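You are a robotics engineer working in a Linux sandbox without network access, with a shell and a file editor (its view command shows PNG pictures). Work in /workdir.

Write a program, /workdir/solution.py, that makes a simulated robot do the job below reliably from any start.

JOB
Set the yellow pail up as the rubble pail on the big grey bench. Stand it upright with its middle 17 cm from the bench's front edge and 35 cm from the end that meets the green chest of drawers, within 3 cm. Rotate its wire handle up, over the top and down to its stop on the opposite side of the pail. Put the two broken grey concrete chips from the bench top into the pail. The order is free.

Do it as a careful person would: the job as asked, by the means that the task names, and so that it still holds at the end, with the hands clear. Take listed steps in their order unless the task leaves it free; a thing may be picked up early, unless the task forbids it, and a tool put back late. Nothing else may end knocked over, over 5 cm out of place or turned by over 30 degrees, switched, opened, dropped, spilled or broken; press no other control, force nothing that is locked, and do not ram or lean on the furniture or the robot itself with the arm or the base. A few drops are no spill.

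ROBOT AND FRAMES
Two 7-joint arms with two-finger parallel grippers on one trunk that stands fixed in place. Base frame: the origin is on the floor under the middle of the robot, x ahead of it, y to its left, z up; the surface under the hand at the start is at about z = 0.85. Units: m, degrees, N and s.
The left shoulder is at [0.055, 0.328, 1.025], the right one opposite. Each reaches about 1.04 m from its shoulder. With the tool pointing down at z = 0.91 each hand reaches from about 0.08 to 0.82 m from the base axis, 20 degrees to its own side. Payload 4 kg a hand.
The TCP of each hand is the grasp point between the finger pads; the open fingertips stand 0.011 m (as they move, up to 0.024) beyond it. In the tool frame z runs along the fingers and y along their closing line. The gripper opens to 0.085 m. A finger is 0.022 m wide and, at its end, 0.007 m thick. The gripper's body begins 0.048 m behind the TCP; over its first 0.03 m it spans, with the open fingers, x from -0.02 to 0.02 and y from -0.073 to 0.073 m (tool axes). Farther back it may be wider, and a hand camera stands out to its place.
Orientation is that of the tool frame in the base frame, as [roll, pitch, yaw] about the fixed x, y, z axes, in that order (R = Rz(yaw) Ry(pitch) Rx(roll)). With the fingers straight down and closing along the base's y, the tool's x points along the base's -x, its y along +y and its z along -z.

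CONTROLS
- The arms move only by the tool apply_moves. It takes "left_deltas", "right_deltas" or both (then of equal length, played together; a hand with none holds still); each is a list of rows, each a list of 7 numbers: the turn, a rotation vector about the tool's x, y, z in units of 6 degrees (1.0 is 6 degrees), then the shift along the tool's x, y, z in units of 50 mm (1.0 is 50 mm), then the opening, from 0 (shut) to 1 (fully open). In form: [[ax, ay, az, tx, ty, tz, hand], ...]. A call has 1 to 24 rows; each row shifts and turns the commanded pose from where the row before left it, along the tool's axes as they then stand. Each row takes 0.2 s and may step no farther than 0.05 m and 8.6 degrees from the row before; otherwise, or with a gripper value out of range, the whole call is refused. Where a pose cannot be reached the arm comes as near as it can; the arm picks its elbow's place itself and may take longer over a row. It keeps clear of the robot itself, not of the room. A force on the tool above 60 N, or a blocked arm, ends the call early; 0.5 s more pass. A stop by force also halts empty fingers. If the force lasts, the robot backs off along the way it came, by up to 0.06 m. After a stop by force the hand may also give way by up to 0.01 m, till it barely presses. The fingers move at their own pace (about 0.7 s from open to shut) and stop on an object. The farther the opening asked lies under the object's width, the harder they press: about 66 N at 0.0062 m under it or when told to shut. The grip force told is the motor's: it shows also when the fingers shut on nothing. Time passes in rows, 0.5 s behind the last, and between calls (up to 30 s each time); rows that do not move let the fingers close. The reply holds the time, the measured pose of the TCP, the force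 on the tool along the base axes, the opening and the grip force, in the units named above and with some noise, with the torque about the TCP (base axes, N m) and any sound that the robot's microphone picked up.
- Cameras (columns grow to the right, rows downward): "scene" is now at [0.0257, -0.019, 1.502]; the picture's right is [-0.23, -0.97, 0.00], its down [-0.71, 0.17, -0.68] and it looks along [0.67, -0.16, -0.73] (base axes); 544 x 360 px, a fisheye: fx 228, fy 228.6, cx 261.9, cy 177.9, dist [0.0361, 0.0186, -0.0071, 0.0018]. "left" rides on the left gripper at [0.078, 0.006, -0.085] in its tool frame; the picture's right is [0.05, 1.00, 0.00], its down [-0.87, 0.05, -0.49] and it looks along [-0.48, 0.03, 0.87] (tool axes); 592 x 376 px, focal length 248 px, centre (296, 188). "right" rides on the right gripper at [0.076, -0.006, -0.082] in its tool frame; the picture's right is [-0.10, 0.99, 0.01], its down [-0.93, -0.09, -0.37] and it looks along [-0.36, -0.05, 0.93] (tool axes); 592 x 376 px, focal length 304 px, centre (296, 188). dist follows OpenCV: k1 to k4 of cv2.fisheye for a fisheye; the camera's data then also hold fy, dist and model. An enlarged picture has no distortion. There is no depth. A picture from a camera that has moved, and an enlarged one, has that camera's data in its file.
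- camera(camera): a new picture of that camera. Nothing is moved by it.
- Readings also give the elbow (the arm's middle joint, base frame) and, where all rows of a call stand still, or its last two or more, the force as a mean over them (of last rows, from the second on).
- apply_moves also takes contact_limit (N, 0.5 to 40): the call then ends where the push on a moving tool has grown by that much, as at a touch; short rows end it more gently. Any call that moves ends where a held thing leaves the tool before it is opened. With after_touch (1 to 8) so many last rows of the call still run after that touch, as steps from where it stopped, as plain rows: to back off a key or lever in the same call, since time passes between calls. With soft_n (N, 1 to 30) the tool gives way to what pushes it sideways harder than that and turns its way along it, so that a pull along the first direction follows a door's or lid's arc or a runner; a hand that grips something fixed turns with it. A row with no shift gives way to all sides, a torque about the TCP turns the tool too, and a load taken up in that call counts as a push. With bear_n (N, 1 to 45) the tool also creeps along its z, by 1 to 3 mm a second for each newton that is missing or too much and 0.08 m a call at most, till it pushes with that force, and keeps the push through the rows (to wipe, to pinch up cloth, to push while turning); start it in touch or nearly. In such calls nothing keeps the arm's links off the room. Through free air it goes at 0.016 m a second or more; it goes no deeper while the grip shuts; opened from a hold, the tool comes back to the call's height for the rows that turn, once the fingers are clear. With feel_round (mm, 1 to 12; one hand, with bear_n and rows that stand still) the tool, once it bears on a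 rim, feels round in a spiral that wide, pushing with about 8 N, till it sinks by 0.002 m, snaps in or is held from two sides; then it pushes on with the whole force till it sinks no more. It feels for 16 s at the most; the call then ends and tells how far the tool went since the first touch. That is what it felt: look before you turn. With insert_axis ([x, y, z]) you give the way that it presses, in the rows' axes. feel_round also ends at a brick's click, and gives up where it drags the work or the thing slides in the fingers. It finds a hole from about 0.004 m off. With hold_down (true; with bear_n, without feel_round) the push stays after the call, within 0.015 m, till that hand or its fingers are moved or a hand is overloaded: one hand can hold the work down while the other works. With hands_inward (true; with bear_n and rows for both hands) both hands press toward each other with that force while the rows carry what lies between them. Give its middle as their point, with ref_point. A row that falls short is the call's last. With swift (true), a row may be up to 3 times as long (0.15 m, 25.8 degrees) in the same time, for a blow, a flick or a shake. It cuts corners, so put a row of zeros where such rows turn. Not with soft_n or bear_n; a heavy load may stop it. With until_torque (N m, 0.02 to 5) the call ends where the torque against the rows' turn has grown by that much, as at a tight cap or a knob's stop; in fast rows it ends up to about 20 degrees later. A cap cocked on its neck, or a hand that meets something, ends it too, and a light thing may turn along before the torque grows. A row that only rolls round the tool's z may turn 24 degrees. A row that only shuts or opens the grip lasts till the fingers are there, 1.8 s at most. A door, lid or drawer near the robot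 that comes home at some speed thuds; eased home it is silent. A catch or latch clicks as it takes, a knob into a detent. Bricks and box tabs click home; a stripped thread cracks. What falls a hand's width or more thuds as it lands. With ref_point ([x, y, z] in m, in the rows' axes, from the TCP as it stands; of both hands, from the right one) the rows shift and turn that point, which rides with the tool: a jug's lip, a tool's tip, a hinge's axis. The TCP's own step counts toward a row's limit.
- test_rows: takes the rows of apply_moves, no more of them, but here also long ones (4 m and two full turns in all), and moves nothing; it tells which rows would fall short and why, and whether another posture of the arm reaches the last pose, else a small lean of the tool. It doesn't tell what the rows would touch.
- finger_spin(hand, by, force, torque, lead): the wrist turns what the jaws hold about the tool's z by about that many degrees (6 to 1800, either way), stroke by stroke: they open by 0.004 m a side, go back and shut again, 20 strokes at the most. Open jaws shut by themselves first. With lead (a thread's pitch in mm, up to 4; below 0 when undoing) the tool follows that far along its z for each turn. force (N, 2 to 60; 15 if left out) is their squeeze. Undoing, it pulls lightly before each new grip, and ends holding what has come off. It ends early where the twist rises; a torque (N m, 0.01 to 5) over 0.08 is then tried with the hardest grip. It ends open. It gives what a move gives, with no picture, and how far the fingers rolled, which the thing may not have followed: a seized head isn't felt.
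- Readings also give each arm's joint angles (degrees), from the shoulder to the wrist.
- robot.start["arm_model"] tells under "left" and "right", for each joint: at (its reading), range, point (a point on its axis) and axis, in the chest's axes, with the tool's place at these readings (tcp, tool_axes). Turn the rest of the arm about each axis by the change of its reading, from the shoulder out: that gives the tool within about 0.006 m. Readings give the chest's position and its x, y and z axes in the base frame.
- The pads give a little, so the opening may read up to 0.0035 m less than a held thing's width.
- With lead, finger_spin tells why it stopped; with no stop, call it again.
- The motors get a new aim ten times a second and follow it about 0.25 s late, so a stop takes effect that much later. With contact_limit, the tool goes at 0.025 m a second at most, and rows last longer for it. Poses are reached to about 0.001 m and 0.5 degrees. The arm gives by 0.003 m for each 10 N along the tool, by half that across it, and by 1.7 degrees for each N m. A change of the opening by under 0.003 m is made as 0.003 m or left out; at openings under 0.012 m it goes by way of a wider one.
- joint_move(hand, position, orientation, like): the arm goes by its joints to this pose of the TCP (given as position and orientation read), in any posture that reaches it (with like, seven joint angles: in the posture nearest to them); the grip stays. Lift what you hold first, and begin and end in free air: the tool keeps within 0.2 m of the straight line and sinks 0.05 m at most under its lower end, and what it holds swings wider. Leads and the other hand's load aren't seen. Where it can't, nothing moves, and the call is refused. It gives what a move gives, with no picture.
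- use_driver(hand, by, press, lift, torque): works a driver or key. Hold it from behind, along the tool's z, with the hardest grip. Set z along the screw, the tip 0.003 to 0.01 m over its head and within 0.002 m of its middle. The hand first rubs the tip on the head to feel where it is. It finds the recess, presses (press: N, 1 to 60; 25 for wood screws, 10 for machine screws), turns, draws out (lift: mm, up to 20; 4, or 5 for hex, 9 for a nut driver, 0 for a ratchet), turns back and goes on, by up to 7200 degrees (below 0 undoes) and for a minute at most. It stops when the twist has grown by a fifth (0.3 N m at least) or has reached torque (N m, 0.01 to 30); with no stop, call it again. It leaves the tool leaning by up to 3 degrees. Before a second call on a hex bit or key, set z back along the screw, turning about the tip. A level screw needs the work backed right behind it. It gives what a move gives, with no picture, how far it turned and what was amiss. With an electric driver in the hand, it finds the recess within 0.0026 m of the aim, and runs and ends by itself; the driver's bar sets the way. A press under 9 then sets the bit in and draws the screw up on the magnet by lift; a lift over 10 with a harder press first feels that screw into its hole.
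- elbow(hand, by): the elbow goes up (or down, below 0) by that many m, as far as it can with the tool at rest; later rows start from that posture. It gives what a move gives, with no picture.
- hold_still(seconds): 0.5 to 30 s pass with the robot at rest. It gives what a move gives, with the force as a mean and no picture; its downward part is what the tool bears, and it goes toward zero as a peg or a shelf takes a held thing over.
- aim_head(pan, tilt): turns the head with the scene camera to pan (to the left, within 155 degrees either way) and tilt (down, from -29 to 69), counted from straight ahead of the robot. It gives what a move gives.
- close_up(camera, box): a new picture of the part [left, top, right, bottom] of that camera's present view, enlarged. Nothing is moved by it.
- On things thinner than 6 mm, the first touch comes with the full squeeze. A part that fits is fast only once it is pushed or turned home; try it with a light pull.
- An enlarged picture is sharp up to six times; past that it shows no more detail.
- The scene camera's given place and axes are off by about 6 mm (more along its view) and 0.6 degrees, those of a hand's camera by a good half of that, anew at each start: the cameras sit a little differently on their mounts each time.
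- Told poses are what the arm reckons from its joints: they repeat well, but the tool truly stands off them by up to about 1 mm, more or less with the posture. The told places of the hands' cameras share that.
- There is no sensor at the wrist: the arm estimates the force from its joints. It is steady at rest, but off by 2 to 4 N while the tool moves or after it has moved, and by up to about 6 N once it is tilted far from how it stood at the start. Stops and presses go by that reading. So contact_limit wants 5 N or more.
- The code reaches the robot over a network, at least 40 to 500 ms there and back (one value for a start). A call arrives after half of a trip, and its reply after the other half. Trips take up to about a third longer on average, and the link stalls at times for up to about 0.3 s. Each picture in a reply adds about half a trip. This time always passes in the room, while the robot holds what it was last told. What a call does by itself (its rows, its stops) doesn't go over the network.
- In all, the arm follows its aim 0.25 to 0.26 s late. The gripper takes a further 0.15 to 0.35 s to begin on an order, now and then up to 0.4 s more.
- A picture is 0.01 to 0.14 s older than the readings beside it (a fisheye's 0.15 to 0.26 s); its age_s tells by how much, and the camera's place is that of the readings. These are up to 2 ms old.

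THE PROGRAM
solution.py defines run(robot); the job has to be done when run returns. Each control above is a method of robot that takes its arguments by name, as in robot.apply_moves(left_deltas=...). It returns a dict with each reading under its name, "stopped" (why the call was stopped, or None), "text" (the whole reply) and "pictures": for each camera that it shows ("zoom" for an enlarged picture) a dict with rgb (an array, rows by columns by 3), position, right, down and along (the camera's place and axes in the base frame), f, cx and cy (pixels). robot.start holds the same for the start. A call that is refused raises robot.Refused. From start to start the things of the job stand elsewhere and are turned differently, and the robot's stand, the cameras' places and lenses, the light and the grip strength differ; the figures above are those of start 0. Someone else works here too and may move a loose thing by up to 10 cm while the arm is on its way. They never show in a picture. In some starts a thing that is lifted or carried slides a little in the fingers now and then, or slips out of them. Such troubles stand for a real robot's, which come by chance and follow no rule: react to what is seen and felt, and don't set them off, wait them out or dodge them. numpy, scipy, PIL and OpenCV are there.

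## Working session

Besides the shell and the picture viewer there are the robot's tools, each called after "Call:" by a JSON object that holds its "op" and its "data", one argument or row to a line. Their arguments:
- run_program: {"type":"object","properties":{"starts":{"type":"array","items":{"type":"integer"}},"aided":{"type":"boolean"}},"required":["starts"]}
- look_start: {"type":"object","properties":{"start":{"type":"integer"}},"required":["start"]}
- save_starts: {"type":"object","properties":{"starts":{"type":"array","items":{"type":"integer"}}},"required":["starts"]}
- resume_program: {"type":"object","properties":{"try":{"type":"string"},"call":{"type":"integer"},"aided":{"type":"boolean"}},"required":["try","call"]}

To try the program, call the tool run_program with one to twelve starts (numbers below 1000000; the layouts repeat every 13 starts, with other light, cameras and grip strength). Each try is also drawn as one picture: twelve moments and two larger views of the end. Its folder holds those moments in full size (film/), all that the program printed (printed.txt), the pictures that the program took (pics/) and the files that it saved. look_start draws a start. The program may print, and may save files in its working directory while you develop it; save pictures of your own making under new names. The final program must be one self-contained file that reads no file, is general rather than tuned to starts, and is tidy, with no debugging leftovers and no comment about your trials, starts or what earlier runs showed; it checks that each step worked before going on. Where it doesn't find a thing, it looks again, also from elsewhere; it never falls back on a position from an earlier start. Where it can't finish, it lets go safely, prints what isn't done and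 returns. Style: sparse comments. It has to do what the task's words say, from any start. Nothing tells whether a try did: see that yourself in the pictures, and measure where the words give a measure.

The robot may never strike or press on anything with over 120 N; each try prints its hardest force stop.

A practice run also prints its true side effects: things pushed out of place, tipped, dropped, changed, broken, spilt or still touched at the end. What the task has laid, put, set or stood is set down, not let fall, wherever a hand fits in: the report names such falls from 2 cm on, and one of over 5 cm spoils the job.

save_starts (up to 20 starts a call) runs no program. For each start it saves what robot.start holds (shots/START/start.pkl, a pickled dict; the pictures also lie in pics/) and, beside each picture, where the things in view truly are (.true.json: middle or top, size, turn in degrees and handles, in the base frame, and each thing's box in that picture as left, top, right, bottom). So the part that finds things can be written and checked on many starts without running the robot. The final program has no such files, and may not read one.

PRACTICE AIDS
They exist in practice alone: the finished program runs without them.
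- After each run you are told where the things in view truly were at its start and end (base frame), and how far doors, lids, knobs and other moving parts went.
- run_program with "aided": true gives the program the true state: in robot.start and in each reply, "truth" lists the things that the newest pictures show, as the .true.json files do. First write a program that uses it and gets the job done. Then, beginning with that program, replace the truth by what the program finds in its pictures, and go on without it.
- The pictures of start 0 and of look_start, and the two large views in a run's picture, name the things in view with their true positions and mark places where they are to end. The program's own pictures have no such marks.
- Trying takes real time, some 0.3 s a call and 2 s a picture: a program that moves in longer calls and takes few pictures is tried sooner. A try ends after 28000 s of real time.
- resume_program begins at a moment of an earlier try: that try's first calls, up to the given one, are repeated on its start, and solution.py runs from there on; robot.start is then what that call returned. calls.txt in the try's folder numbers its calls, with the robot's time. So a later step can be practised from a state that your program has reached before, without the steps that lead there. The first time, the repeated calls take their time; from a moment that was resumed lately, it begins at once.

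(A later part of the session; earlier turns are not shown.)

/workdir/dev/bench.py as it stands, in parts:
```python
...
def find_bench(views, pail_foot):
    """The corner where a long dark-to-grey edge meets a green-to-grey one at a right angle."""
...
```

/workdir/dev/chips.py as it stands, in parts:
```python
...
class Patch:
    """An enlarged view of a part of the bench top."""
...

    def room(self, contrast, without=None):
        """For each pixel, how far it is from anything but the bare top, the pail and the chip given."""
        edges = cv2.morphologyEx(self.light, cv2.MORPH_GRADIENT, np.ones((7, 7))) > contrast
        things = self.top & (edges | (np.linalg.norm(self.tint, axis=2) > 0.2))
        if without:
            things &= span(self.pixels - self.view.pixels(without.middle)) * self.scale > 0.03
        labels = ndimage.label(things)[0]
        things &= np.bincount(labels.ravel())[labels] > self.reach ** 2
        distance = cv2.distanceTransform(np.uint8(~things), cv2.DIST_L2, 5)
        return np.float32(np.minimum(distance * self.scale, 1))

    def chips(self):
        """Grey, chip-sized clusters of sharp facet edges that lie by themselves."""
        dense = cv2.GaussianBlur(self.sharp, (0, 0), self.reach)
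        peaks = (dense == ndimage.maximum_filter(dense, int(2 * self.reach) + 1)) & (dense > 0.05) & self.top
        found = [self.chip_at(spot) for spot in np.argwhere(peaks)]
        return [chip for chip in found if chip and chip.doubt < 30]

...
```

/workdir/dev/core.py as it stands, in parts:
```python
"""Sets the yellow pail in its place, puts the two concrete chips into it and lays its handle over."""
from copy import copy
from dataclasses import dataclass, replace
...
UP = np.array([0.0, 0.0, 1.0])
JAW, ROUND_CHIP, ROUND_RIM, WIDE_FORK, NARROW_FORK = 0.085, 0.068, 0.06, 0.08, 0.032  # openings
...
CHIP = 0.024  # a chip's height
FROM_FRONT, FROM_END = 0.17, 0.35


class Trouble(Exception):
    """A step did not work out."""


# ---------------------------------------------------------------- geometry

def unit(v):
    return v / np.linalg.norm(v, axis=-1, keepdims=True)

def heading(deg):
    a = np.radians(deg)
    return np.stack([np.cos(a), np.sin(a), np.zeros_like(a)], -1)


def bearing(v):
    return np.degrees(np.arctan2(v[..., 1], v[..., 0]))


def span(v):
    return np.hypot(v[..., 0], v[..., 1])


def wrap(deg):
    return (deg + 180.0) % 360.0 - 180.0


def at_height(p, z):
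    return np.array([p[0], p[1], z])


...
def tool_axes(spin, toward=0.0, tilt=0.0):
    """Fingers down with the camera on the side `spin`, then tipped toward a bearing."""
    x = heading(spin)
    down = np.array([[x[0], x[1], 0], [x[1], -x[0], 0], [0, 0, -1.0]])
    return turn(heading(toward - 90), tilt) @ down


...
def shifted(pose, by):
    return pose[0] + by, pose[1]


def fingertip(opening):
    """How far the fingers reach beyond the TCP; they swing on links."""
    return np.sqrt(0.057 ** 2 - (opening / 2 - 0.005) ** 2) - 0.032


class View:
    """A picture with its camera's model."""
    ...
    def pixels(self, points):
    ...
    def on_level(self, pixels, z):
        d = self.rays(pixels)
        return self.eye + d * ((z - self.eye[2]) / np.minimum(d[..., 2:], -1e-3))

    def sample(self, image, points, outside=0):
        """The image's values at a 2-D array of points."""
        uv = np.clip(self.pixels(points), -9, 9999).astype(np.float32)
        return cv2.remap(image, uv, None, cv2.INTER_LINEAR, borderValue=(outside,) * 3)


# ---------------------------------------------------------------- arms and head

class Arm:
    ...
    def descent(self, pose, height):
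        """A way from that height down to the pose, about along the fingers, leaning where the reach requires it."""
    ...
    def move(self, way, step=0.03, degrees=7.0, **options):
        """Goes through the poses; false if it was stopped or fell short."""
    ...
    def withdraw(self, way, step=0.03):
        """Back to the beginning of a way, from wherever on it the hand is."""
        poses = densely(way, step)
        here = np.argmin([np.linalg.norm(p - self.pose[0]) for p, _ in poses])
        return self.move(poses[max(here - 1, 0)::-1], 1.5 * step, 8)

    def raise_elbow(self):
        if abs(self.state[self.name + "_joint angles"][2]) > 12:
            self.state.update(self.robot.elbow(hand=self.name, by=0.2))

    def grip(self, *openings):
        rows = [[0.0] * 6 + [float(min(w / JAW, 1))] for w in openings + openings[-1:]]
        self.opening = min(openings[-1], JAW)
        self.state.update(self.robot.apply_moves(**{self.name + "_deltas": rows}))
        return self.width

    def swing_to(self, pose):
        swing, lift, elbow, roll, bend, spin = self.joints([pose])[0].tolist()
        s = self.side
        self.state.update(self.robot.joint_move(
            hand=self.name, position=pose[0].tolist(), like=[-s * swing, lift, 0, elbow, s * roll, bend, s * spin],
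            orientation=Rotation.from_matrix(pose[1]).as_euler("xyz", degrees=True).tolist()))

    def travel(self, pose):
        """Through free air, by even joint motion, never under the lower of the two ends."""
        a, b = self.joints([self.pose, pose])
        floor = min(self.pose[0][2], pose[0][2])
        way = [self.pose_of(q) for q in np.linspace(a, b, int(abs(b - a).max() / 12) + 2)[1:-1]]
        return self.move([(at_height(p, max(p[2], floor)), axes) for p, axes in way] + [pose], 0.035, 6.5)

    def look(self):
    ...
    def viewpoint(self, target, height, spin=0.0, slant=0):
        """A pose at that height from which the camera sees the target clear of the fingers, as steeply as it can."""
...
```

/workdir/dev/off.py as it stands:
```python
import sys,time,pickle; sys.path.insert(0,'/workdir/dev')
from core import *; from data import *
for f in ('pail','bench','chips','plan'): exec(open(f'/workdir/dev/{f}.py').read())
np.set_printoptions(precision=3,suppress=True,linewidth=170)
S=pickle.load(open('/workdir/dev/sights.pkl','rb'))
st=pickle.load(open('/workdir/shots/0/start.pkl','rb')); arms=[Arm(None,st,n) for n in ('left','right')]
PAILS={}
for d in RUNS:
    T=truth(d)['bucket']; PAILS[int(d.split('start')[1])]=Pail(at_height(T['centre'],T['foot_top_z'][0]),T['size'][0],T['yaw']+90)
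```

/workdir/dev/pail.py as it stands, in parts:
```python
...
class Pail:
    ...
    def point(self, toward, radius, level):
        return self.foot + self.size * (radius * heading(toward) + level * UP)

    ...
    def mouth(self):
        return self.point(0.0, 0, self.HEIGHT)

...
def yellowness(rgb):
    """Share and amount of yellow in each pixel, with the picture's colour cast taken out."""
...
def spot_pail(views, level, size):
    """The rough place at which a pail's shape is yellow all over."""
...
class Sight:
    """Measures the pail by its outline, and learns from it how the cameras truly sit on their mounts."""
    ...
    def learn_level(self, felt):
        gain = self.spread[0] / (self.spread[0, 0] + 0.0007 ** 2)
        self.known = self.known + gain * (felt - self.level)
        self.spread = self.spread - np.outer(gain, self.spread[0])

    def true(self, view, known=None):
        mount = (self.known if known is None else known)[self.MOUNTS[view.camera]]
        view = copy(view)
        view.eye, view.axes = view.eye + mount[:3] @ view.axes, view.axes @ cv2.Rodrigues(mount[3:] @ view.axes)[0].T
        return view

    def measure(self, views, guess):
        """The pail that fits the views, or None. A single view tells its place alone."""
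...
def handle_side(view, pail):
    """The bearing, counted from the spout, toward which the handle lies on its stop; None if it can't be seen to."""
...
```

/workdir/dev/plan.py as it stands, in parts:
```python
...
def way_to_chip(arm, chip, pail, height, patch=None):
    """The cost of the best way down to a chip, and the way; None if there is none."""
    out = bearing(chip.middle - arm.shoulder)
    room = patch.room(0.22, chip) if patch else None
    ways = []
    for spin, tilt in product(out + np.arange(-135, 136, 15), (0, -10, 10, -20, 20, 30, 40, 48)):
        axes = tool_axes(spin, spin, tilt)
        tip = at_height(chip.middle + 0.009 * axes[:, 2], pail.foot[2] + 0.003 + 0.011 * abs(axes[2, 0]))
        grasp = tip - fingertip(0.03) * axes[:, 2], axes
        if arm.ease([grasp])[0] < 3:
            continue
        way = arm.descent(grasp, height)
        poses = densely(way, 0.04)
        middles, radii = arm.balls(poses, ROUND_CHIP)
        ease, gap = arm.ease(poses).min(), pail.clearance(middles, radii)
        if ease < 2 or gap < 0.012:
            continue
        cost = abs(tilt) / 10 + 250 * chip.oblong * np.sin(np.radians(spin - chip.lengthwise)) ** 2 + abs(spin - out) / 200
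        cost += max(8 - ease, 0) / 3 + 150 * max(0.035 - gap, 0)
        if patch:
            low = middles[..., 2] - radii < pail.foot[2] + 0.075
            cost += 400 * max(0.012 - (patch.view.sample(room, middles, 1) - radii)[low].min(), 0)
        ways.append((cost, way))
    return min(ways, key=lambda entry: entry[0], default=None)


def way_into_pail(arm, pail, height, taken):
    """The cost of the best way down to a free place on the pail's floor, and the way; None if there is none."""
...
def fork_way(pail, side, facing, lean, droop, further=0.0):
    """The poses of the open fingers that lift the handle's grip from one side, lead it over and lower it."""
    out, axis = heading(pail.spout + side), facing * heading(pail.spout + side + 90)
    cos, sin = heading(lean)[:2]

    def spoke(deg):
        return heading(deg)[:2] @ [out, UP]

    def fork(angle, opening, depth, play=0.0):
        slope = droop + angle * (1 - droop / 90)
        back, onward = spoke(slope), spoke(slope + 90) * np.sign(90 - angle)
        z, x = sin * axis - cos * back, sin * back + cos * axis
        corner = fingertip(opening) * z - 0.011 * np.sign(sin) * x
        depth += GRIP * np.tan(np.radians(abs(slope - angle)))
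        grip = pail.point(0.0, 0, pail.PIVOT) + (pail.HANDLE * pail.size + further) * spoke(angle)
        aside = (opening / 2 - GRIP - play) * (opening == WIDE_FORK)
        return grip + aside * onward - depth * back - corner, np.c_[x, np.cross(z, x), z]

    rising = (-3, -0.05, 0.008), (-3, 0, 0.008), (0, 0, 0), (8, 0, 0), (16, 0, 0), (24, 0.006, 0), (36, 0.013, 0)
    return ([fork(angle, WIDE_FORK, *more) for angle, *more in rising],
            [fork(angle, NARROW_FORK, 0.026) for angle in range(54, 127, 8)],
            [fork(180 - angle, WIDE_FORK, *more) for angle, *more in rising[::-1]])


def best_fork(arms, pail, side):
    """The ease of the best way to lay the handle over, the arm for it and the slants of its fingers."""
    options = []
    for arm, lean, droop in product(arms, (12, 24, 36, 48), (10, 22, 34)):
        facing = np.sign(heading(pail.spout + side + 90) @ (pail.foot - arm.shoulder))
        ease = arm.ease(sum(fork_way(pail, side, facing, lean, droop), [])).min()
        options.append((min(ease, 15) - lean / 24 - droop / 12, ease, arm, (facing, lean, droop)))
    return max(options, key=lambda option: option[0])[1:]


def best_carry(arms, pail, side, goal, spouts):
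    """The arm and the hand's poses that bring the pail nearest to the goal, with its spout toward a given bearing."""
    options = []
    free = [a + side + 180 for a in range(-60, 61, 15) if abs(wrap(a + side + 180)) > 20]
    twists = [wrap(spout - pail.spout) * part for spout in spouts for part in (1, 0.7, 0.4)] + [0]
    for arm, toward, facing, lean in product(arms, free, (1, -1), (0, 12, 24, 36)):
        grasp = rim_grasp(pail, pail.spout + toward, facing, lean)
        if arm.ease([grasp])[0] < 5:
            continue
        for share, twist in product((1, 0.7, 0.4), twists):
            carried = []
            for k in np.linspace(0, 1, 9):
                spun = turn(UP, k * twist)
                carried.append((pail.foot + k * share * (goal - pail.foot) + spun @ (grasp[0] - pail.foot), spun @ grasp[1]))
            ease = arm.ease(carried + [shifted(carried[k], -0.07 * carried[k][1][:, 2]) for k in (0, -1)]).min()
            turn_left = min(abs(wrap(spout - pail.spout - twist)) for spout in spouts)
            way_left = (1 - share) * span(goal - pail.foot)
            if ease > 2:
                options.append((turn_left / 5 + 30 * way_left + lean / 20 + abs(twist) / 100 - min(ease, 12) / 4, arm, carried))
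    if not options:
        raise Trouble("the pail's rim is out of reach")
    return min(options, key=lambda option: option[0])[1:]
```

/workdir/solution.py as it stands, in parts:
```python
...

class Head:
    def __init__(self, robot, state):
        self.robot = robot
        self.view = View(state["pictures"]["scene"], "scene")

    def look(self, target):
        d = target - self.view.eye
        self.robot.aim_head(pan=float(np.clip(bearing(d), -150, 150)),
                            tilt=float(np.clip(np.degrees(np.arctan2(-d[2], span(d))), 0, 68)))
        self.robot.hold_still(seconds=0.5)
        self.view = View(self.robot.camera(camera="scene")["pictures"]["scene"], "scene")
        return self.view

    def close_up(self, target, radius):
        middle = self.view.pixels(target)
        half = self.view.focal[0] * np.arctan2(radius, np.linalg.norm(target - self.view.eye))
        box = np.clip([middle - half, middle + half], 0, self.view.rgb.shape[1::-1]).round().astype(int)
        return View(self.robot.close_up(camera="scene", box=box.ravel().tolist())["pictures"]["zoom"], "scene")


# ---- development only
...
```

```bash
cd /workdir && python3 - <<'EOF'
s=open('/workdir/dev/core.py').read()
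i=s.index("class Head")
s=s[:i]+'''class Head:
    def __init__(self, robot, state):
        self.robot = robot
        self.view = View(state["pictures"]["scene"], "scene")

    def aim(self, target):
        d = target - self.view.eye
        self.robot.aim_head(pan=float(np.clip(bearing(d), -150, 150)),
                            tilt=float(np.clip(np.degrees(np.arctan2(-d[2], span(d))), 0, 68)))
        self.robot.hold_still(seconds=0.5)

    def look(self, target):
        self.aim(target)
        return View(self.robot.camera(camera="scene")["pictures"]["scene"], "scene")

    def close_up(self, target, radius):
        self.aim(target)
        ahead = self.view.eye + self.view.axes[2] * np.linalg.norm(target - self.view.eye)
        return enlarged(self.robot, self.view, ahead, radius)
'''
s=s.replace('''# ---------------------------------------------------------------- arms and head
''','''def enlarged(robot, view, target, radius):
    middle = view.pixels(target)
    half = view.focal[0] * np.arctan2(radius, np.linalg.norm(target - view.eye))
    box = np.clip([middle - half, middle + half], 0, view.rgb.shape[1::-1]).round().astype(int)
    return View(robot.close_up(camera=view.camera, box=box.ravel().tolist())["pictures"]["zoom"], view.camera)


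# ---------------------------------------------------------------- arms and head
''')
s=s.replace('''        return self.move([(at_height(p, max(p[2], floor)), axes) for p, axes in way] + [pose], 0.035, 6.5)
''','''        require(self.move([(at_height(p, max(p[2], floor)), axes) for p, axes in way] + [pose], 0.035, 6.5),
                f"the {self.name} arm did not get where it was sent")
''')
s=s.replace('''    """A step did not work out."""
''','''    """A step did not work out."""


def require(condition, otherwise):
    if not condition:
        raise Trouble(otherwise)
''')
open('/workdir/dev/core.py','w').write(s)
s=open('/workdir/dev/chips.py').read()
i=s.index("    def room(self"); j=s.index("    def chips(self)")
s=s[:i]+'''    def things(self, contrast, without=None):
        """The pixels that show anything but the bare top, the pail and the chip given."""
        edges = cv2.morphologyEx(self.light, cv2.MORPH_GRADIENT, np.ones((7, 7))) > contrast
        marked = self.top & (edges | (np.linalg.norm(self.tint, axis=2) > 0.2))
        if without:
            marked &= span(self.pixels - self.view.pixels(without.middle)) * self.scale > 0.03
        labels = ndimage.label(marked)[0]
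        return marked & (np.bincount(labels.ravel())[labels] > self.reach ** 2)

    def room_round(self, chip):
        """For each pixel, how far it is from the chip's neighbours."""
        distance = cv2.distanceTransform(np.uint8(~self.things(0.22, chip)), cv2.DIST_L2, 5)
        return np.float32(np.minimum(distance * self.scale, 1))

    def obstacles(self):
        return self.view.on_level(self.pixels[self.things(0.42)], self.level + 0.015)

'''+s[j:]+'''

def chips_inside(view, pail):
    """Where grey lumps lie on the pail's floor; one too long for a chip is two that touch."""
    steps = np.arange(-0.12, 0.12, 0.001)
    grid = pail.point(0.0, 0, pail.FLOOR) + np.dstack(np.meshgrid(steps, steps, [CHIP / 2]))
    floor = span(grid - pail.foot) < 0.375 * pail.size
    share = view.sample(yellowness(view.rgb)[0], grid, 1)
    labels, count = ndimage.label(floor & (share < 0.6 * np.median(share[floor])))
    places = []
    for lump in (grid[labels == k + 1] for k in range(count)):
        if 250 < len(lump) < 2800:
            along = (lump - lump.mean(0)) @ np.linalg.eigh(np.cov(lump.T))[1][:, -1]
            parts = [lump[along < 0], lump[along >= 0]] if np.ptp(along) > 0.054 else [lump]
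            places += [part.mean(0) for part in parts]
    return places
'''
open('/workdir/dev/chips.py','w').write(s)
s=open('/workdir/dev/plan.py').read()
s=s.replace("patch.room(0.22, chip)","patch.room_round(chip)")
i=s.index("    rising = (-3"); j=s.index("def best_fork")
s=s[:i]+'''    steps = (-3, -0.045, 0.008), (-3, 0, 0.008), (0, 0, 0), (8, 0, 0), (16, 0, 0), (24, 0.006, 0), (36, 0.013, 0)
    ends = [[fork(way(angle), WIDE_FORK, *more) for angle, *more in steps] for way in (float, lambda angle: 180 - angle)]
    rising, sinking = ([(at_height(end[0][0], pail.mouth[2] + 0.1), end[0][1])] + end for end in ends)
    return rising, [fork(angle, NARROW_FORK, 0.026) for angle in range(54, 127, 9)], sinking[::-1]


'''+s[j:]
s=s.replace('''    if not options:
        raise Trouble("the pail's rim is out of reach")
''','''    require(options, "the pail's rim is out of reach")
''')
open('/workdir/dev/plan.py','w').write(s)
EOF
cat > dev/job.py <<'EOF'


# ---------------------------------------------------------------- the job

class Job:
    def __init__(self, robot):
        state = dict(robot.start)
        self.robot = robot
        self.arms = [Arm(robot, state, name) for name in ("left", "right")]
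        self.head = Head(robot, state)
        self.sight = Sight()
        self.pail = self.bench = self.aim = self.side = self.first_side = None
        self.inside, self.not_chips, self.calibrated = [], [], set()
        self.fork_further = 0.0

    @property
    def height(self):
        """The level at which a hand passes over the pail."""
        return self.pail.mouth[2] + 0.07

    @property
    def goal(self):
        return self.bench.point(FROM_END, FROM_FRONT)

    def unfold(self):
        """From any posture to elbows up and hands out at the sides."""
        for arm in self.arms:
            place, axes = arm.pose
            arm.move([(at_height(place, max(place[2], arm.rest[0][2])), axes)])
            arm.swing_to(arm.rest)

    def use(self, chosen=None):
        """Parks every arm but this one."""
        for arm in self.arms:
            if arm is not chosen and np.linalg.norm(arm.pose[0] - arm.rest[0]) > 0.02:
                arm.travel(arm.rest)
        return chosen

    def nearest(self, place):
        return min(self.arms, key=lambda arm: span(place - arm.shoulder))

    def look_round(self):
        self.use()
        return [self.head.look(at_height(0.7 * heading(pan), self.sight.level)) for pan in (-50, 0, 50)]

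    def patch_by_head(self, place):
        return Patch(self.sight.true(self.head.close_up(place, 0.22)), self.bench)

    def patch_by_hand(self, arm, place, spin=0.0):
        self.use(arm).travel(arm.viewpoint(place, self.height + 0.01, spin))
        return Patch(self.sight.true(enlarged(self.robot, arm.look(), place, 0.135)), self.bench)

    def inspect(self):
        """Measures the pail, and sees what lies in it and on which side its handle is."""
        guess, self.pail = self.pail or spot_pail(self.look_round(), self.sight.level, self.sight.size), None
        require(guess, "the pail is not to be seen")
        arm = self.use(self.nearest(guess.foot))
        views = []
        for spin in (0,) if arm in self.calibrated else (-75 * arm.side, 75 * arm.side):
            arm.opening = JAW
            arm.travel(arm.viewpoint(guess.mouth, guess.mouth[2] + 0.2, spin, 10))
            views.append(arm.look())
        self.use()
        views.append(self.head.close_up(guess.point(0.0, 0, 0.5), 0.26))
        self.pail = self.sight.measure(views, guess)
        require(self.pail, "the pail could not be measured")
        self.calibrated.add(arm)
        self.inside = chips_inside(self.sight.true(views[0]), self.pail)
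        self.side = handle_side(self.sight.true(views[-1]), self.pail)
        if self.first_side is None:
            self.first_side = self.side

    def pail_still(self):
        seen = self.sight.measure([self.head.close_up(self.pail.point(0.0, 0, 0.5), 0.26)], self.pail)
        if seen and span(seen.foot - self.pail.foot) > 0.005:
            self.pail = seen
            return False
        return True

    def survey(self):
        """Finds the bench's edges by eye and its height by touch."""
        views = self.look_round()
        self.bench = find_bench([self.sight.true(view) for view in views], self.pail.foot)
        require(self.bench, "the bench's corner is not to be seen")
        try:
            felt = self.feel_level()
        finally:
            self.bench = None
        self.sight.learn_level(felt)
        self.pail = Pail(at_height(self.pail.foot, self.sight.level), self.sight.size, self.pail.spout)
        self.bench = find_bench([self.sight.true(view) for view in views], self.pail.foot)
        require(self.bench, "the bench's corner is not to be seen")

    def feel_level(self):
        patch = self.patch_by_head(self.goal)
        taken = np.vstack([patch.obstacles(), self.pail.point(np.arange(0.0, 360, 10), 0.7, 0)]
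                          + [chip.middle for chip in patch.chips()])
        spots = [self.bench.point(FROM_END + along, FROM_FRONT) for along in (0, 0.06, -0.06, 0.15, -0.15, 0.27, -0.27)]
        spot = max(spots, key=lambda p: min(span(taken - p).min(), span(self.pail.foot - p) - 0.2, 0.08))
        arm = self.use(self.nearest(spot))
        way = arm.descent((spot + fingertip(0.02) * UP, tool_axes(bearing(spot - arm.shoulder))), self.height)
        arm.opening = 0.02
        with arm.reaching(way):
            require(arm.move(way[1:-1]), "something is in the way to the bench top")
            touched = arm.touch(shifted(way[-1], -0.025 * UP))
            felt = arm.pose[0][2] - fingertip(0.02)
        require(touched and abs(felt - spot[2]) < 0.02, "the bench top was not felt where it is seen")
        return felt

    def chips_in_sight(self, thorough):
        """The chips on the bench, likeliest first; if need be the hands' cameras help to look."""
        limit, chips = 30 if thorough else 16, []

        def note(patch):
            found = [replace(chip, doubt=chip.doubt + 9 * sum(span(chip.middle - p) < 0.03 for p in self.not_chips))
                     for chip in patch.chips()]
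            found = sorted((chip for chip in chips + found if chip.doubt < limit), key=lambda chip: chip.doubt)
            chips[:] = [c for k, c in enumerate(found) if all(span(c.middle - other.middle) > 0.025 for other in found[:k])]
            return sum(chip.doubt < 14 for chip in chips) >= 2 - len(self.inside)

        self.use()
        places = [self.bench.point(along, deep) for deep in (0.2, 0.45) for along in (0.7, 0.3, 1.1)]
        if not any(note(self.patch_by_head(place)) for place in places) and thorough:
            places = [self.bench.point(along, deep) for deep in (0.36, 0.12, 0.55) for along in np.arange(0.15, 1.4, 0.3)]
            any(note(self.patch_by_hand(self.nearest(place), place)) for place in places
                if span(place - self.nearest(place).shoulder) < 0.95)
        return chips[:2 - len(self.inside)]

    def fetch_one(self, chips, may_relay):
        """Puts the handiest chip into the pail, or else down where the other arm can take it over."""
        ways_in = {arm: way_into_pail(arm, self.pail, self.height, self.inside) for arm in self.arms}
        options = []
        for chip, arm in product(chips, self.arms):
            way = way_to_chip(arm, chip, self.pail, self.height)
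            if way and (ways_in[arm] or may_relay):
                options.append((way[0] + (ways_in[arm][0] if ways_in[arm] else 6), chip, arm))
        if not options:
            return False
        _, chip, arm = min(options, key=lambda option: option[0])
        self.pick(arm, chip)
        if ways_in[arm]:
            self.put_in(arm, ways_in[arm])
        else:
            spot = self.bench.point(FROM_END + 0.3, FROM_FRONT) + fingertip(0.03) * UP
            self.put_down(arm, arm.descent((spot, arm.pose[1]), self.height))
        return True

    def pick(self, arm, guess):
        looked = sum(span(guess.middle - place) < 0.03 for place in self.not_chips)
        patch = self.patch_by_hand(arm, guess.middle, (0, 40, -40)[looked % 3])
        seen = [(chip.doubt + min(span(chip.middle - guess.middle) / 0.006, 9), chip) for chip in patch.chips()]
        doubt, chip = min(seen, key=lambda entry: entry[0], default=(np.inf, None))
        if doubt > 24:
            self.not_chips.append(guess.middle)
            raise Trouble("a closer look showed no chip")
        plan = way_to_chip(arm, chip, self.pail, self.height, patch)
        require(plan, "there is no room to take the chip")
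        way = plan[1]
        arm.opening = ROUND_CHIP
        with arm.reaching(way):
            require(arm.move(way[1:3]) and arm.move(way[3:], 0.01, contact_limit=8), "the hand met something near the chip")
            require(0.015 < arm.grip(0) < 0.052, "the fingers missed the chip")
        require(arm.width > 0.015, "the chip slipped out")

    def put_in(self, arm, plan):
        arm.travel(plan[1][0])
        if not self.pail_still():
            plan = way_into_pail(arm, self.pail, self.height, [])
            require(plan, "the pail has moved out of reach")
        self.put_down(arm, plan[1])

    def put_down(self, arm, way):
        with arm.reaching(way):
            require(arm.width > 0.015, "the chip slipped out")
            require(arm.move(way[1:-1], 0.015, contact_limit=9), "the hand met something on its way down")
            require(arm.touch(shifted(way[-1], -0.012 * UP)), "the chip was not felt to land")
            arm.move([shifted(arm.pose, 0.001 * UP)])
            arm.grip(arm.width + 0.008, arm.width + 0.022)

    def choose_place(self, chips):
        """The freest point close by the goal, and how high the pail has to be lifted to get there."""
        start = self.pail.foot
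        if span(start - self.goal) < 0.25:
            return self.goal if self.aim is None else self.aim, LOW_LIFT
        self.use()
        things = np.vstack([self.patch_by_head(place).obstacles() for place in (self.goal, (start + self.goal) / 2)])
        things = np.vstack([things[span(things - start) > 0.2]] + [chip.middle for chip in chips])

        def room(place):
            return span(things - place).min(initial=1) - 0.385 * self.pail.size

        places = [self.goal + shift * heading(toward) for shift in (0, 0.004, 0.008, 0.012) for toward in range(0, 360, 20)]
        place = max(places, key=lambda place: min(room(place), 0.012))
        clear = all(room(p) > 0.015 for p in np.linspace(start, place, 20)[:-5])
        return place, LOW_LIFT if clear else HIGH_LIFT

    def carry(self, chips):
        """Takes the pail to its place by the rim, turned so that the handle's axis points at the nearer arm."""
        self.aim, lift = self.choose_place(chips)
        across = bearing(self.aim - self.nearest(self.aim).shoulder) + 90
        spouts = [self.pail.spout] if self.laid_over else [across, across + 180]
        arm, carried = best_carry(self.arms, self.pail, self.side, self.aim, spouts)
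        way = self.use(arm).descent(carried[0], self.height)
        arm.opening = ROUND_RIM
        arm.travel(way[0])
        try:
            require(self.pail_still() and arm.move(way[1:], 0.01, contact_limit=7) and self.pail_still(), "the pail has moved")
            require(0.003 < arm.grip(0.04, 0.025, 0.015, 0) < 0.018, "the fingers missed the pail's rim")
            moved = (arm.move([shifted(carried[0], lift * UP)], 0.004)
                     and arm.move([shifted(pose, lift * UP) for pose in carried[1:]], 0.025, 5))
            place, axes = arm.pose
            arm.touch((at_height(place, carried[0][0][2] - 0.001), axes))
            require(moved, "the pail did not come all the way")
        finally:
            arm.grip(*np.linspace(arm.width, ROUND_RIM, 9)[1:])
            arm.move(arm.descent(arm.pose, self.height)[-2::-1], 0.012)

    def lay_over(self, arm, slants):
        rising, over, sinking = fork_way(self.pail, self.side, *slants, self.fork_further)
        arm.opening = WIDE_FORK
        self.use(arm).travel(rising[0])
        try:
            for pose in rising[1:3]:
                require(arm.move([pose], 0.01, contact_limit=8) and self.pail_still(), "the pail has moved")
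            if not (arm.move(rising[3:7], 0.008) and self.pail_still()):
                self.fork_further += 0.003
                raise Trouble("the pail moved as the handle was lifted")
            require(arm.move(rising[7:], 0.012), "the handle's way is blocked")
            arm.grip(0.06, 0.045, NARROW_FORK)
            require(arm.move(over[:5], 0.02), "the handle's way is blocked")
            held = arm.grip(0.011) > 0.0135
            arm.grip(NARROW_FORK)
            if not held:
                self.fork_further -= 0.002
                raise Trouble("the handle did not come along")
        except Trouble:
            arm.opening = WIDE_FORK
            arm.withdraw(rising + over, 0.01)
            raise
        arm.move(over[5:] + sinking[:1], 0.02)
        arm.grip(0.045, 0.06, WIDE_FORK)
        arm.move(sinking[1:-2], 0.008, contact_limit=8)
        arm.move(sinking[-2:], 0.015)

    @property
    def placed(self):
        return span(self.pail.foot - self.goal) < 0.02

    @property
    def laid_over(self):
        return self.side not in (None, self.first_side)

    def advance(self):
        """Sees how things stand and does the next step; true when none is left."""
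        self.inspect()
        if not self.bench:
            self.survey()
        chips = self.chips_in_sight(self.placed and self.laid_over) if len(self.inside) < 2 else []
        if chips and self.fetch_one(chips, self.placed):
            return False
        require(self.side is not None, "the handle is not seen on either stop")
        if not self.placed:
            self.carry(chips)
        elif not self.laid_over:
            ease, arm, slants = best_fork(self.arms, self.pail, self.side)
            if ease > 2:
                self.lay_over(arm, slants)
            else:
                self.carry(chips)
        else:
            require(len(self.inside) >= 2, "a chip is not to be found within reach")
            return True
        return False


def run(robot):
    job = Job(robot)
    job.unfold()
    for _ in range(10):
        try:
            if job.advance():
                print("Done")
                return
        except (Trouble, robot.Refused) as trouble:
            print(trouble)
EOF
cat > dev/spy.py <<'EOF'


# ---- development only
import json, time, traceback
np.set_printoptions(precision=4, suppress=True, linewidth=200)
class Spy:
    def __init__(self, robot):
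        self.robot = robot; self.start = robot.start; self.Refused = robot.Refused
        self.file = open('log.txt', 'w'); self.n = 0; self.T = {}; self.last = None
        self.take(robot.start)
    def say(self, *a):
        print(*a, file=self.file, flush=True)
    def take(self, r):
        new = {}
        for t in r.get('truth') or []:
            new.setdefault(t['name'] + (str(t['size'][0]) if t['name'] == 'concrete chip' else ''), t)
        self.T.update(new)
        return new
    def __getattr__(self, name):
        def call(**k):
            self.n += 1
            try:
                r = getattr(self.robot, name)(**k)
            except self.Refused as e:
                self.say(self.n, name, 'REFUSED', e); raise
            new = self.take(r)
            h = k.get('hand') or next((s for s in ('left', 'right') if s + '_deltas' in k), None)
            if h and 'clock' in r:
                std = ('clock', 'left_', 'right_', 'chest', 'head pan')
                extra = [l[:160] for l in r['text'].split('\n') if not l.startswith(std) and 'allow a turn' not in l]
                self.say(' ', self.n, r['clock'], name[:5], h[0], [round(v, 4) for v in r[h + '_position']], 'F', r[h + '_contact_force'], 'w', r[h + '_width'], 'q', [round(v) for v in r[h + '_joint angles']], extra or '', 'STOP' if r['stopped'] else '')
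            elif name in ('camera', 'close_up'):
                b = new.get('bucket', {}); g = new.get('second bucket handle', {})
                self.say(' ', self.n, name, k['camera'], *(['T', b.get('centre'), b.get('yaw'), b.get('tilt'), g.get('now')] if b else []), *[t['centre'] for n, t in new.items() if 'chip' in n])
                if self.T:
                    json.dump(self.T, open('truth.json', 'w'))
            return r
        return call

def brief(x):
    if isinstance(x, Arm): return x.name
    if isinstance(x, Chip): return 'chip(%s d%.1f l%.0f o%.3f)' % (x.middle[:2].round(3), x.doubt, x.lengthwise, x.oblong)
    if isinstance(x, Pail): return 'pail(%s s%.4f yaw%.1f)' % (x.foot, x.size, wrap(x.spout - 90))
    if isinstance(x, (list, tuple)): return '[' + ' '.join(brief(v) for v in x if not isinstance(v, list)) [:200] + ']'
    if isinstance(x, np.ndarray) and x.ndim > 1: return ''
    if isinstance(x, float): return '%.4f' % x
    return str(x)

_run = run
def run(robot):
    spy = Spy(robot)
    def watch(name):
        inner = getattr(Job, name)
        def call(self, *a, **k):
            try:
                r = inner(self, *a, **k)
            except Trouble as e:
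                spy.say('!', spy.n, name, e); raise
            except Exception:
                spy.say('!', traceback.format_exc()); raise
            if name == 'inspect':
                spy.say('#', spy.n, name, brief(self.pail), 'side', self.side, 'in', brief([(p - self.pail.foot)[:2].round(3) for p in self.inside]), 'off %.4f' % span(self.pail.foot - self.goal) if self.bench else '')
                json.dump(dict(known=self.sight.known.tolist(), pail=[*self.pail.foot, self.pail.size, self.pail.spout]), open('sight_%03d.json' % spy.n, 'w'))
            elif name == 'survey':
                spy.say('#', spy.n, name, 'goal', self.goal, self.bench.inward, brief(self.pail))
            elif name != 'pail_still' or not r:
                spy.say('#', spy.n, name, *map(brief, a[:1] if name == 'put_down' else a), '->', brief(r))
            return r
        setattr(Job, name, call)
    for name in 'inspect pail_still survey feel_level chips_in_sight pick put_in put_down choose_place carry lay_over recover'.split():
        if hasattr(Job, name): watch(name)
    _run(spy)
    spy.say('# end cpu %.0f' % time.process_time())
EOF
cat > build.sh <<'EOF'
#!/bin/sh
# ./build.sh [spy]
cd /workdir/dev && cat core.py pail.py bench.py chips.py plan.py job.py ${1:+spy.py} $2 > ../solution.py && python3 -m py_compile ../solution.py && wc -l ../solution.py
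EOF
chmod +x build.sh; ./build.sh spy
```

```text
1018 ../solution.pyTraceback (most recent call last):
  File "<stdin>", line 2, in <module>
ValueError: substring not found
```

Call:
{"op": "run_program", "data": {
  "starts": [0,5],
  "aided": true
}}

```text
start 0: the program crashed; ended at 0 s after 0 calls; force stops 0; side effects: none; picture: runs/011_start0/film.png
truly, at the start (base frame, m): bucket middle [0.5, -0.403, 0.986], turned -12.0 degrees; second bucket handle middle [0.473, -0.537, 1.094], turned to 93.0 degrees (shut 93.0, open -93.0); concrete chip middle [0.659, -0.113, 0.862], turned 96.0 degrees; probe thermometer middle [0.397, -0.705, 0.86], turned -107.0 degrees
truly, at the end (base frame, m): bucket middle [0.5, -0.403, 0.986], turned -12.0 degrees; second bucket handle middle [0.473, -0.537, 1.094], turned to 93.0 degrees (shut 93.0, open -93.0); concrete chip middle [0.659, -0.113, 0.862], turned 96.0 degrees; probe thermometer middle [0.397, -0.705, 0.86], turned -107.0 degrees
truly, parts that move: second bucket handle turns from 93 (shut) to -93 (open) degrees: 93 at the start, 93 to 93 on the way, 93 at the end
Traceback (most recent call last):
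  File "solution.py", line 1017, in run
    _run(spy)
    ~~~~^^^^^
  File "solution.py", line 937, in run
    job = Job(robot)
  File "solution.py", line 670, in __init__
    self.head = Head(robot, state)
                ^^^^
NameError: name 'Head' is not defined

start 5: the program crashed; ended at 0 s after 0 calls; force stops 0; side effects: none; picture: runs/011_start5/film.png
truly, at the start (base frame, m): bucket middle [0.546, -0.221, 0.989], turned 84.0 degrees; concrete chip middle [0.745, -0.058, 0.866], turned -21.0 degrees; concrete chip middle [0.558, 0.007, 0.865], turned 66.0 degrees; probe thermometer middle [0.473, -0.635, 0.863], turned -117.0 degrees; rebound hammer middle [0.713, 0.392, 0.88], turned -40.0 degrees
truly, at the end (base frame, m): bucket middle [0.546, -0.221, 0.989], turned 84.0 degrees; concrete chip middle [0.745, -0.058, 0.866], turned -21.0 degrees; concrete chip middle [0.558, 0.007, 0.865], turned 66.0 degrees; probe thermometer middle [0.473, -0.635, 0.863], turned -117.0 degrees; rebound hammer middle [0.713, 0.392, 0.88], turned -40.0 degrees
Traceback (most recent call last):
  File "solution.py", line 1017, in run
    _run(spy)
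    ~~~~^^^^^
  File "solution.py", line 937, in run
    job = Job(robot)
  File "solution.py", line 670, in __init__
    self.head = Head(robot, state)
                ^^^^
NameError: name 'Head' is not defined
```

```bash
cd /workdir && python3 - <<'EOF'
s=open('/workdir/dev/core.py').read()
s=s.rstrip()+'''


class Head:
    def __init__(self, robot, state):
        self.robot = robot
        self.view = View(state["pictures"]["scene"], "scene")

    def aim(self, target):
        d = target - self.view.eye
        self.robot.aim_head(pan=float(np.clip(bearing(d), -150, 150)),
                            tilt=float(np.clip(np.degrees(np.arctan2(-d[2], span(d))), 0, 68)))
        self.robot.hold_still(seconds=0.5)

    def look(self, target):
        self.aim(target)
        return View(self.robot.camera(camera="scene")["pictures"]["scene"], "scene")

    def close_up(self, target, radius):
        self.aim(target)
        ahead = self.view.eye + self.view.axes[2] * np.linalg.norm(target - self.view.eye)
        return enlarged(self.robot, self.view, ahead, radius)
'''
s=s.replace('''# ---------------------------------------------------------------- arms and head
''','''def enlarged(robot, view, target, radius):
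    middle = view.pixels(target)
    half = view.focal[0] * np.arctan2(radius, np.linalg.norm(target - view.eye))
    box = np.clip([middle - half, middle + half], 0, view.rgb.shape[1::-1]).round().astype(int)
    return View(robot.close_up(camera=view.camera, box=box.ravel().tolist())["pictures"]["zoom"], view.camera)


# ---------------------------------------------------------------- arms and head
''')
s=s.replace('''        return self.move([(at_height(p, max(p[2], floor)), axes) for p, axes in way] + [pose], 0.035, 6.5)
''','''        require(self.move([(at_height(p, max(p[2], floor)), axes) for p, axes in way] + [pose], 0.035, 6.5),
                f"the {self.name} arm did not get where it was sent")
''')
s=s.replace('''    """A step did not work out."""
''','''    """A step did not work out."""


def require(condition, otherwise):
    if not condition:
        raise Trouble(otherwise)
''')
s=s.replace('''    def raise_elbow(self):
        if abs(self.state[self.name + "_joint angles"][2]) > 12:
            self.state.update(self.robot.elbow(hand=self.name, by=0.2))
''','''    @contextmanager
    def reaching(self, way):
        """Brings the hand to the beginning of a way, and back there afterward whatever happens."""
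        self.travel(way[0])
        if abs(self.state[self.name + "_joint angles"][2]) > 20:
            self.state.update(self.robot.elbow(hand=self.name, by=0.2))
        try:
            yield
        finally:
            self.withdraw(way)

    def touch(self, pose):
        """Creeps toward the pose; true if it met something."""
        self.move([pose], 0.002, contact_limit=6)
        return bool(self.state["stopped"])
''')
s=s.replace("from copy import copy","from contextlib import contextmanager\nfrom copy import copy")
s=s.replace("FROM_FRONT, FROM_END = 0.17, 0.35","FROM_FRONT, FROM_END = 0.17, 0.35\nLOW_LIFT, HIGH_LIFT = 0.016, 0.07")
open('/workdir/dev/core.py','w').write(s)
s=open('/workdir/dev/chips.py').read()
i=s.index("    def room(self"); j=s.index("    def chips(self)")
s=s[:i]+'''    def things(self, contrast, without=None):
        """The pixels that show anything but the bare top, the pail and the chip given."""
        edges = cv2.morphologyEx(self.light, cv2.MORPH_GRADIENT, np.ones((7, 7))) > contrast
        marked = self.top & (edges | (np.linalg.norm(self.tint, axis=2) > 0.2))
        if without:
            marked &= span(self.pixels - self.view.pixels(without.middle)) * self.scale > 0.03
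        labels = ndimage.label(marked)[0]
        return marked & (np.bincount(labels.ravel())[labels] > self.reach ** 2)

    def room_round(self, chip):
        """For each pixel, how far it is from the chip's neighbours."""
        distance = cv2.distanceTransform(np.uint8(~self.things(0.22, chip)), cv2.DIST_L2, 5)
        return np.float32(np.minimum(distance * self.scale, 1))

    def obstacles(self):
        return self.view.on_level(self.pixels[self.things(0.42)], self.level + 0.015)

'''+s[j:]+'''

def chips_inside(view, pail):
    """Where grey lumps lie on the pail's floor; one too long for a chip is two that touch."""
    steps = np.arange(-0.12, 0.12, 0.001)
    grid = pail.point(0.0, 0, pail.FLOOR) + np.dstack(np.meshgrid(steps, steps, [CHIP / 2]))
    floor = span(grid - pail.foot) < 0.375 * pail.size
    share = view.sample(yellowness(view.rgb)[0], grid, 1)
    labels, count = ndimage.label(floor & (share < 0.6 * np.median(share[floor])))
    places = []
    for lump in (grid[labels == k + 1] for k in range(count)):
        if 250 < len(lump) < 2800:
            along = (lump - lump.mean(0)) @ np.linalg.eigh(np.cov(lump.T))[1][:, -1]
            parts = [lump[along < 0], lump[along >= 0]] if np.ptp(along) > 0.054 else [lump]
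            places += [part.mean(0) for part in parts]
    return places
'''
open('/workdir/dev/chips.py','w').write(s)
s=open('/workdir/dev/plan.py').read()
s=s.replace("patch.room(0.22, chip)","patch.room_round(chip)")
i=s.index("    rising = (-3"); j=s.index("def best_fork")
s=s[:i]+'''    steps = (-3, -0.045, 0.008), (-3, 0, 0.008), (0, 0, 0), (8, 0, 0), (16, 0, 0), (24, 0.006, 0), (36, 0.013, 0)
    ends = [[fork(way(angle), WIDE_FORK, *more) for angle, *more in steps] for way in (float, lambda angle: 180 - angle)]
    rising, sinking = ([(at_height(end[0][0], pail.mouth[2] + 0.1), end[0][1])] + end for end in ends)
    return rising, [fork(angle, NARROW_FORK, 0.026) for angle in range(54, 127, 9)], sinking[::-1]


'''+s[j:]
s=s.replace('''    if not options:
        raise Trouble("the pail's rim is out of reach")
''','''    require(options, "the pail's rim is out of reach")
''')
open('/workdir/dev/plan.py','w').write(s)
EOF
./build.sh spy; python3 -m pyflakes solution.py 2>&1 | head; git --version
```

```text
1087 ../solution.py
python3.13: No module named pyflakesbash: git: command not found
```

Call:
{"op": "run_program", "data": {
  "starts": [0,5],
  "aided": true
}}

```text
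start 0: the program ran to its end; ended at 626 s after 281 calls; force stops 0; side effects: none; picture: runs/012_start0/film.png
truly, at the start (base frame, m): bucket middle [0.5, -0.403, 0.986], turned -12.0 degrees; second bucket handle middle [0.473, -0.537, 1.094], turned to 93.0 degrees (shut 93.0, open -93.0); concrete chip middle [0.659, -0.113, 0.862], turned 96.0 degrees; probe thermometer middle [0.397, -0.705, 0.86], turned -107.0 degrees
truly, at the end (base frame, m): bucket middle [0.575, 0.192, 0.986], turned -16.0 degrees; main bench top [0.771, -0.445, 0.85], turned -96.0 degrees; second bucket handle middle [0.536, 0.062, 1.094], turned to 93.0 degrees (shut 93.0, open -93.0); concrete chip middle [0.551, 0.198, 0.866], turned 154.0 degrees; concrete chip middle [0.589, 0.208, 0.866], turned 180.0 degrees; rebound hammer middle [0.843, 0.277, 0.877], turned -142.0 degrees
truly, parts that move: second bucket handle turns from 93 (shut) to -93 (open) degrees: 93 at the start, 68.7 to 93 on the way, 93 at the end; rebound hammer plunger slides from 0 (shut) to 60 (open) mm: -0 at the start, -0 to -0 on the way, -0 at the end; ultrasonic pulse tester sliding probe slides from 0 (shut) to 46 (open) mm: 0 at the start, 0 to 0 on the way, 0 at the end; bench scale tare button slides from 0 (shut) to 2 (open) mm: -0 at the start, -0 to -0 on the way, -0 at the end; cube height gauge jaw slides from 0 (shut) to 80 (open) mm: 0.3 at the start, 0.3 to 0.3 on the way, 0.3 at the end
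the pail could not be measured
the pail moved as the handle was lifted
the pail moved as the handle was lifted
the handle did not come along
the handle did not come along

start 5: the program ran to its end; ended at 623 s after 281 calls; force stops 0; side effects: none; picture: runs/012_start5/film.png
truly, at the start (base frame, m): bucket middle [0.546, -0.221, 0.989], turned 84.0 degrees; concrete chip middle [0.745, -0.058, 0.866], turned -21.0 degrees; concrete chip middle [0.558, 0.007, 0.865], turned 66.0 degrees; probe thermometer middle [0.473, -0.635, 0.863], turned -117.0 degrees; rebound hammer middle [0.713, 0.392, 0.88], turned -40.0 degrees
truly, at the end (base frame, m): bucket middle [0.533, 0.232, 0.989], turned 169.0 degrees; main bench top [0.817, -0.338, 0.853], turned -86.0 degrees; second bucket handle middle [0.558, 0.365, 1.096], turned to 93.0 degrees (shut 93.0, open -93.0); concrete chip middle [0.463, 0.227, 0.87], turned 20.0 degrees; concrete chip middle [0.536, 0.211, 0.869], turned 57.0 degrees; rebound hammer middle [0.713, 0.392, 0.88], turned -40.0 degrees
truly, parts that move: second bucket handle turns from 93 (shut) to -93 (open) degrees: 93 at the start, 68.9 to 93 on the way, 93 at the end; rebound hammer plunger slides from 0 (shut) to 60 (open) mm: -0 at the start, -0 to -0 on the way, -0 at the end; ultrasonic pulse tester sliding probe slides from 0 (shut) to 46 (open) mm: 0 at the start, 0 to 0 on the way, 0 at the end; bench scale tare button slides from 0 (shut) to 2 (open) mm: -0 at the start, -0 to -0 on the way, -0 at the end; cube height gauge jaw slides from 0 (shut) to 80 (open) mm: 0.3 at the start, 0.3 to 0.3 on the way, 0.3 at the end
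the pail could not be measured
the pail moved as the handle was lifted
the pail moved as the handle was lifted
the pail moved as the handle was lifted
the handle did not come along
the pail moved as the handle was lifted
```

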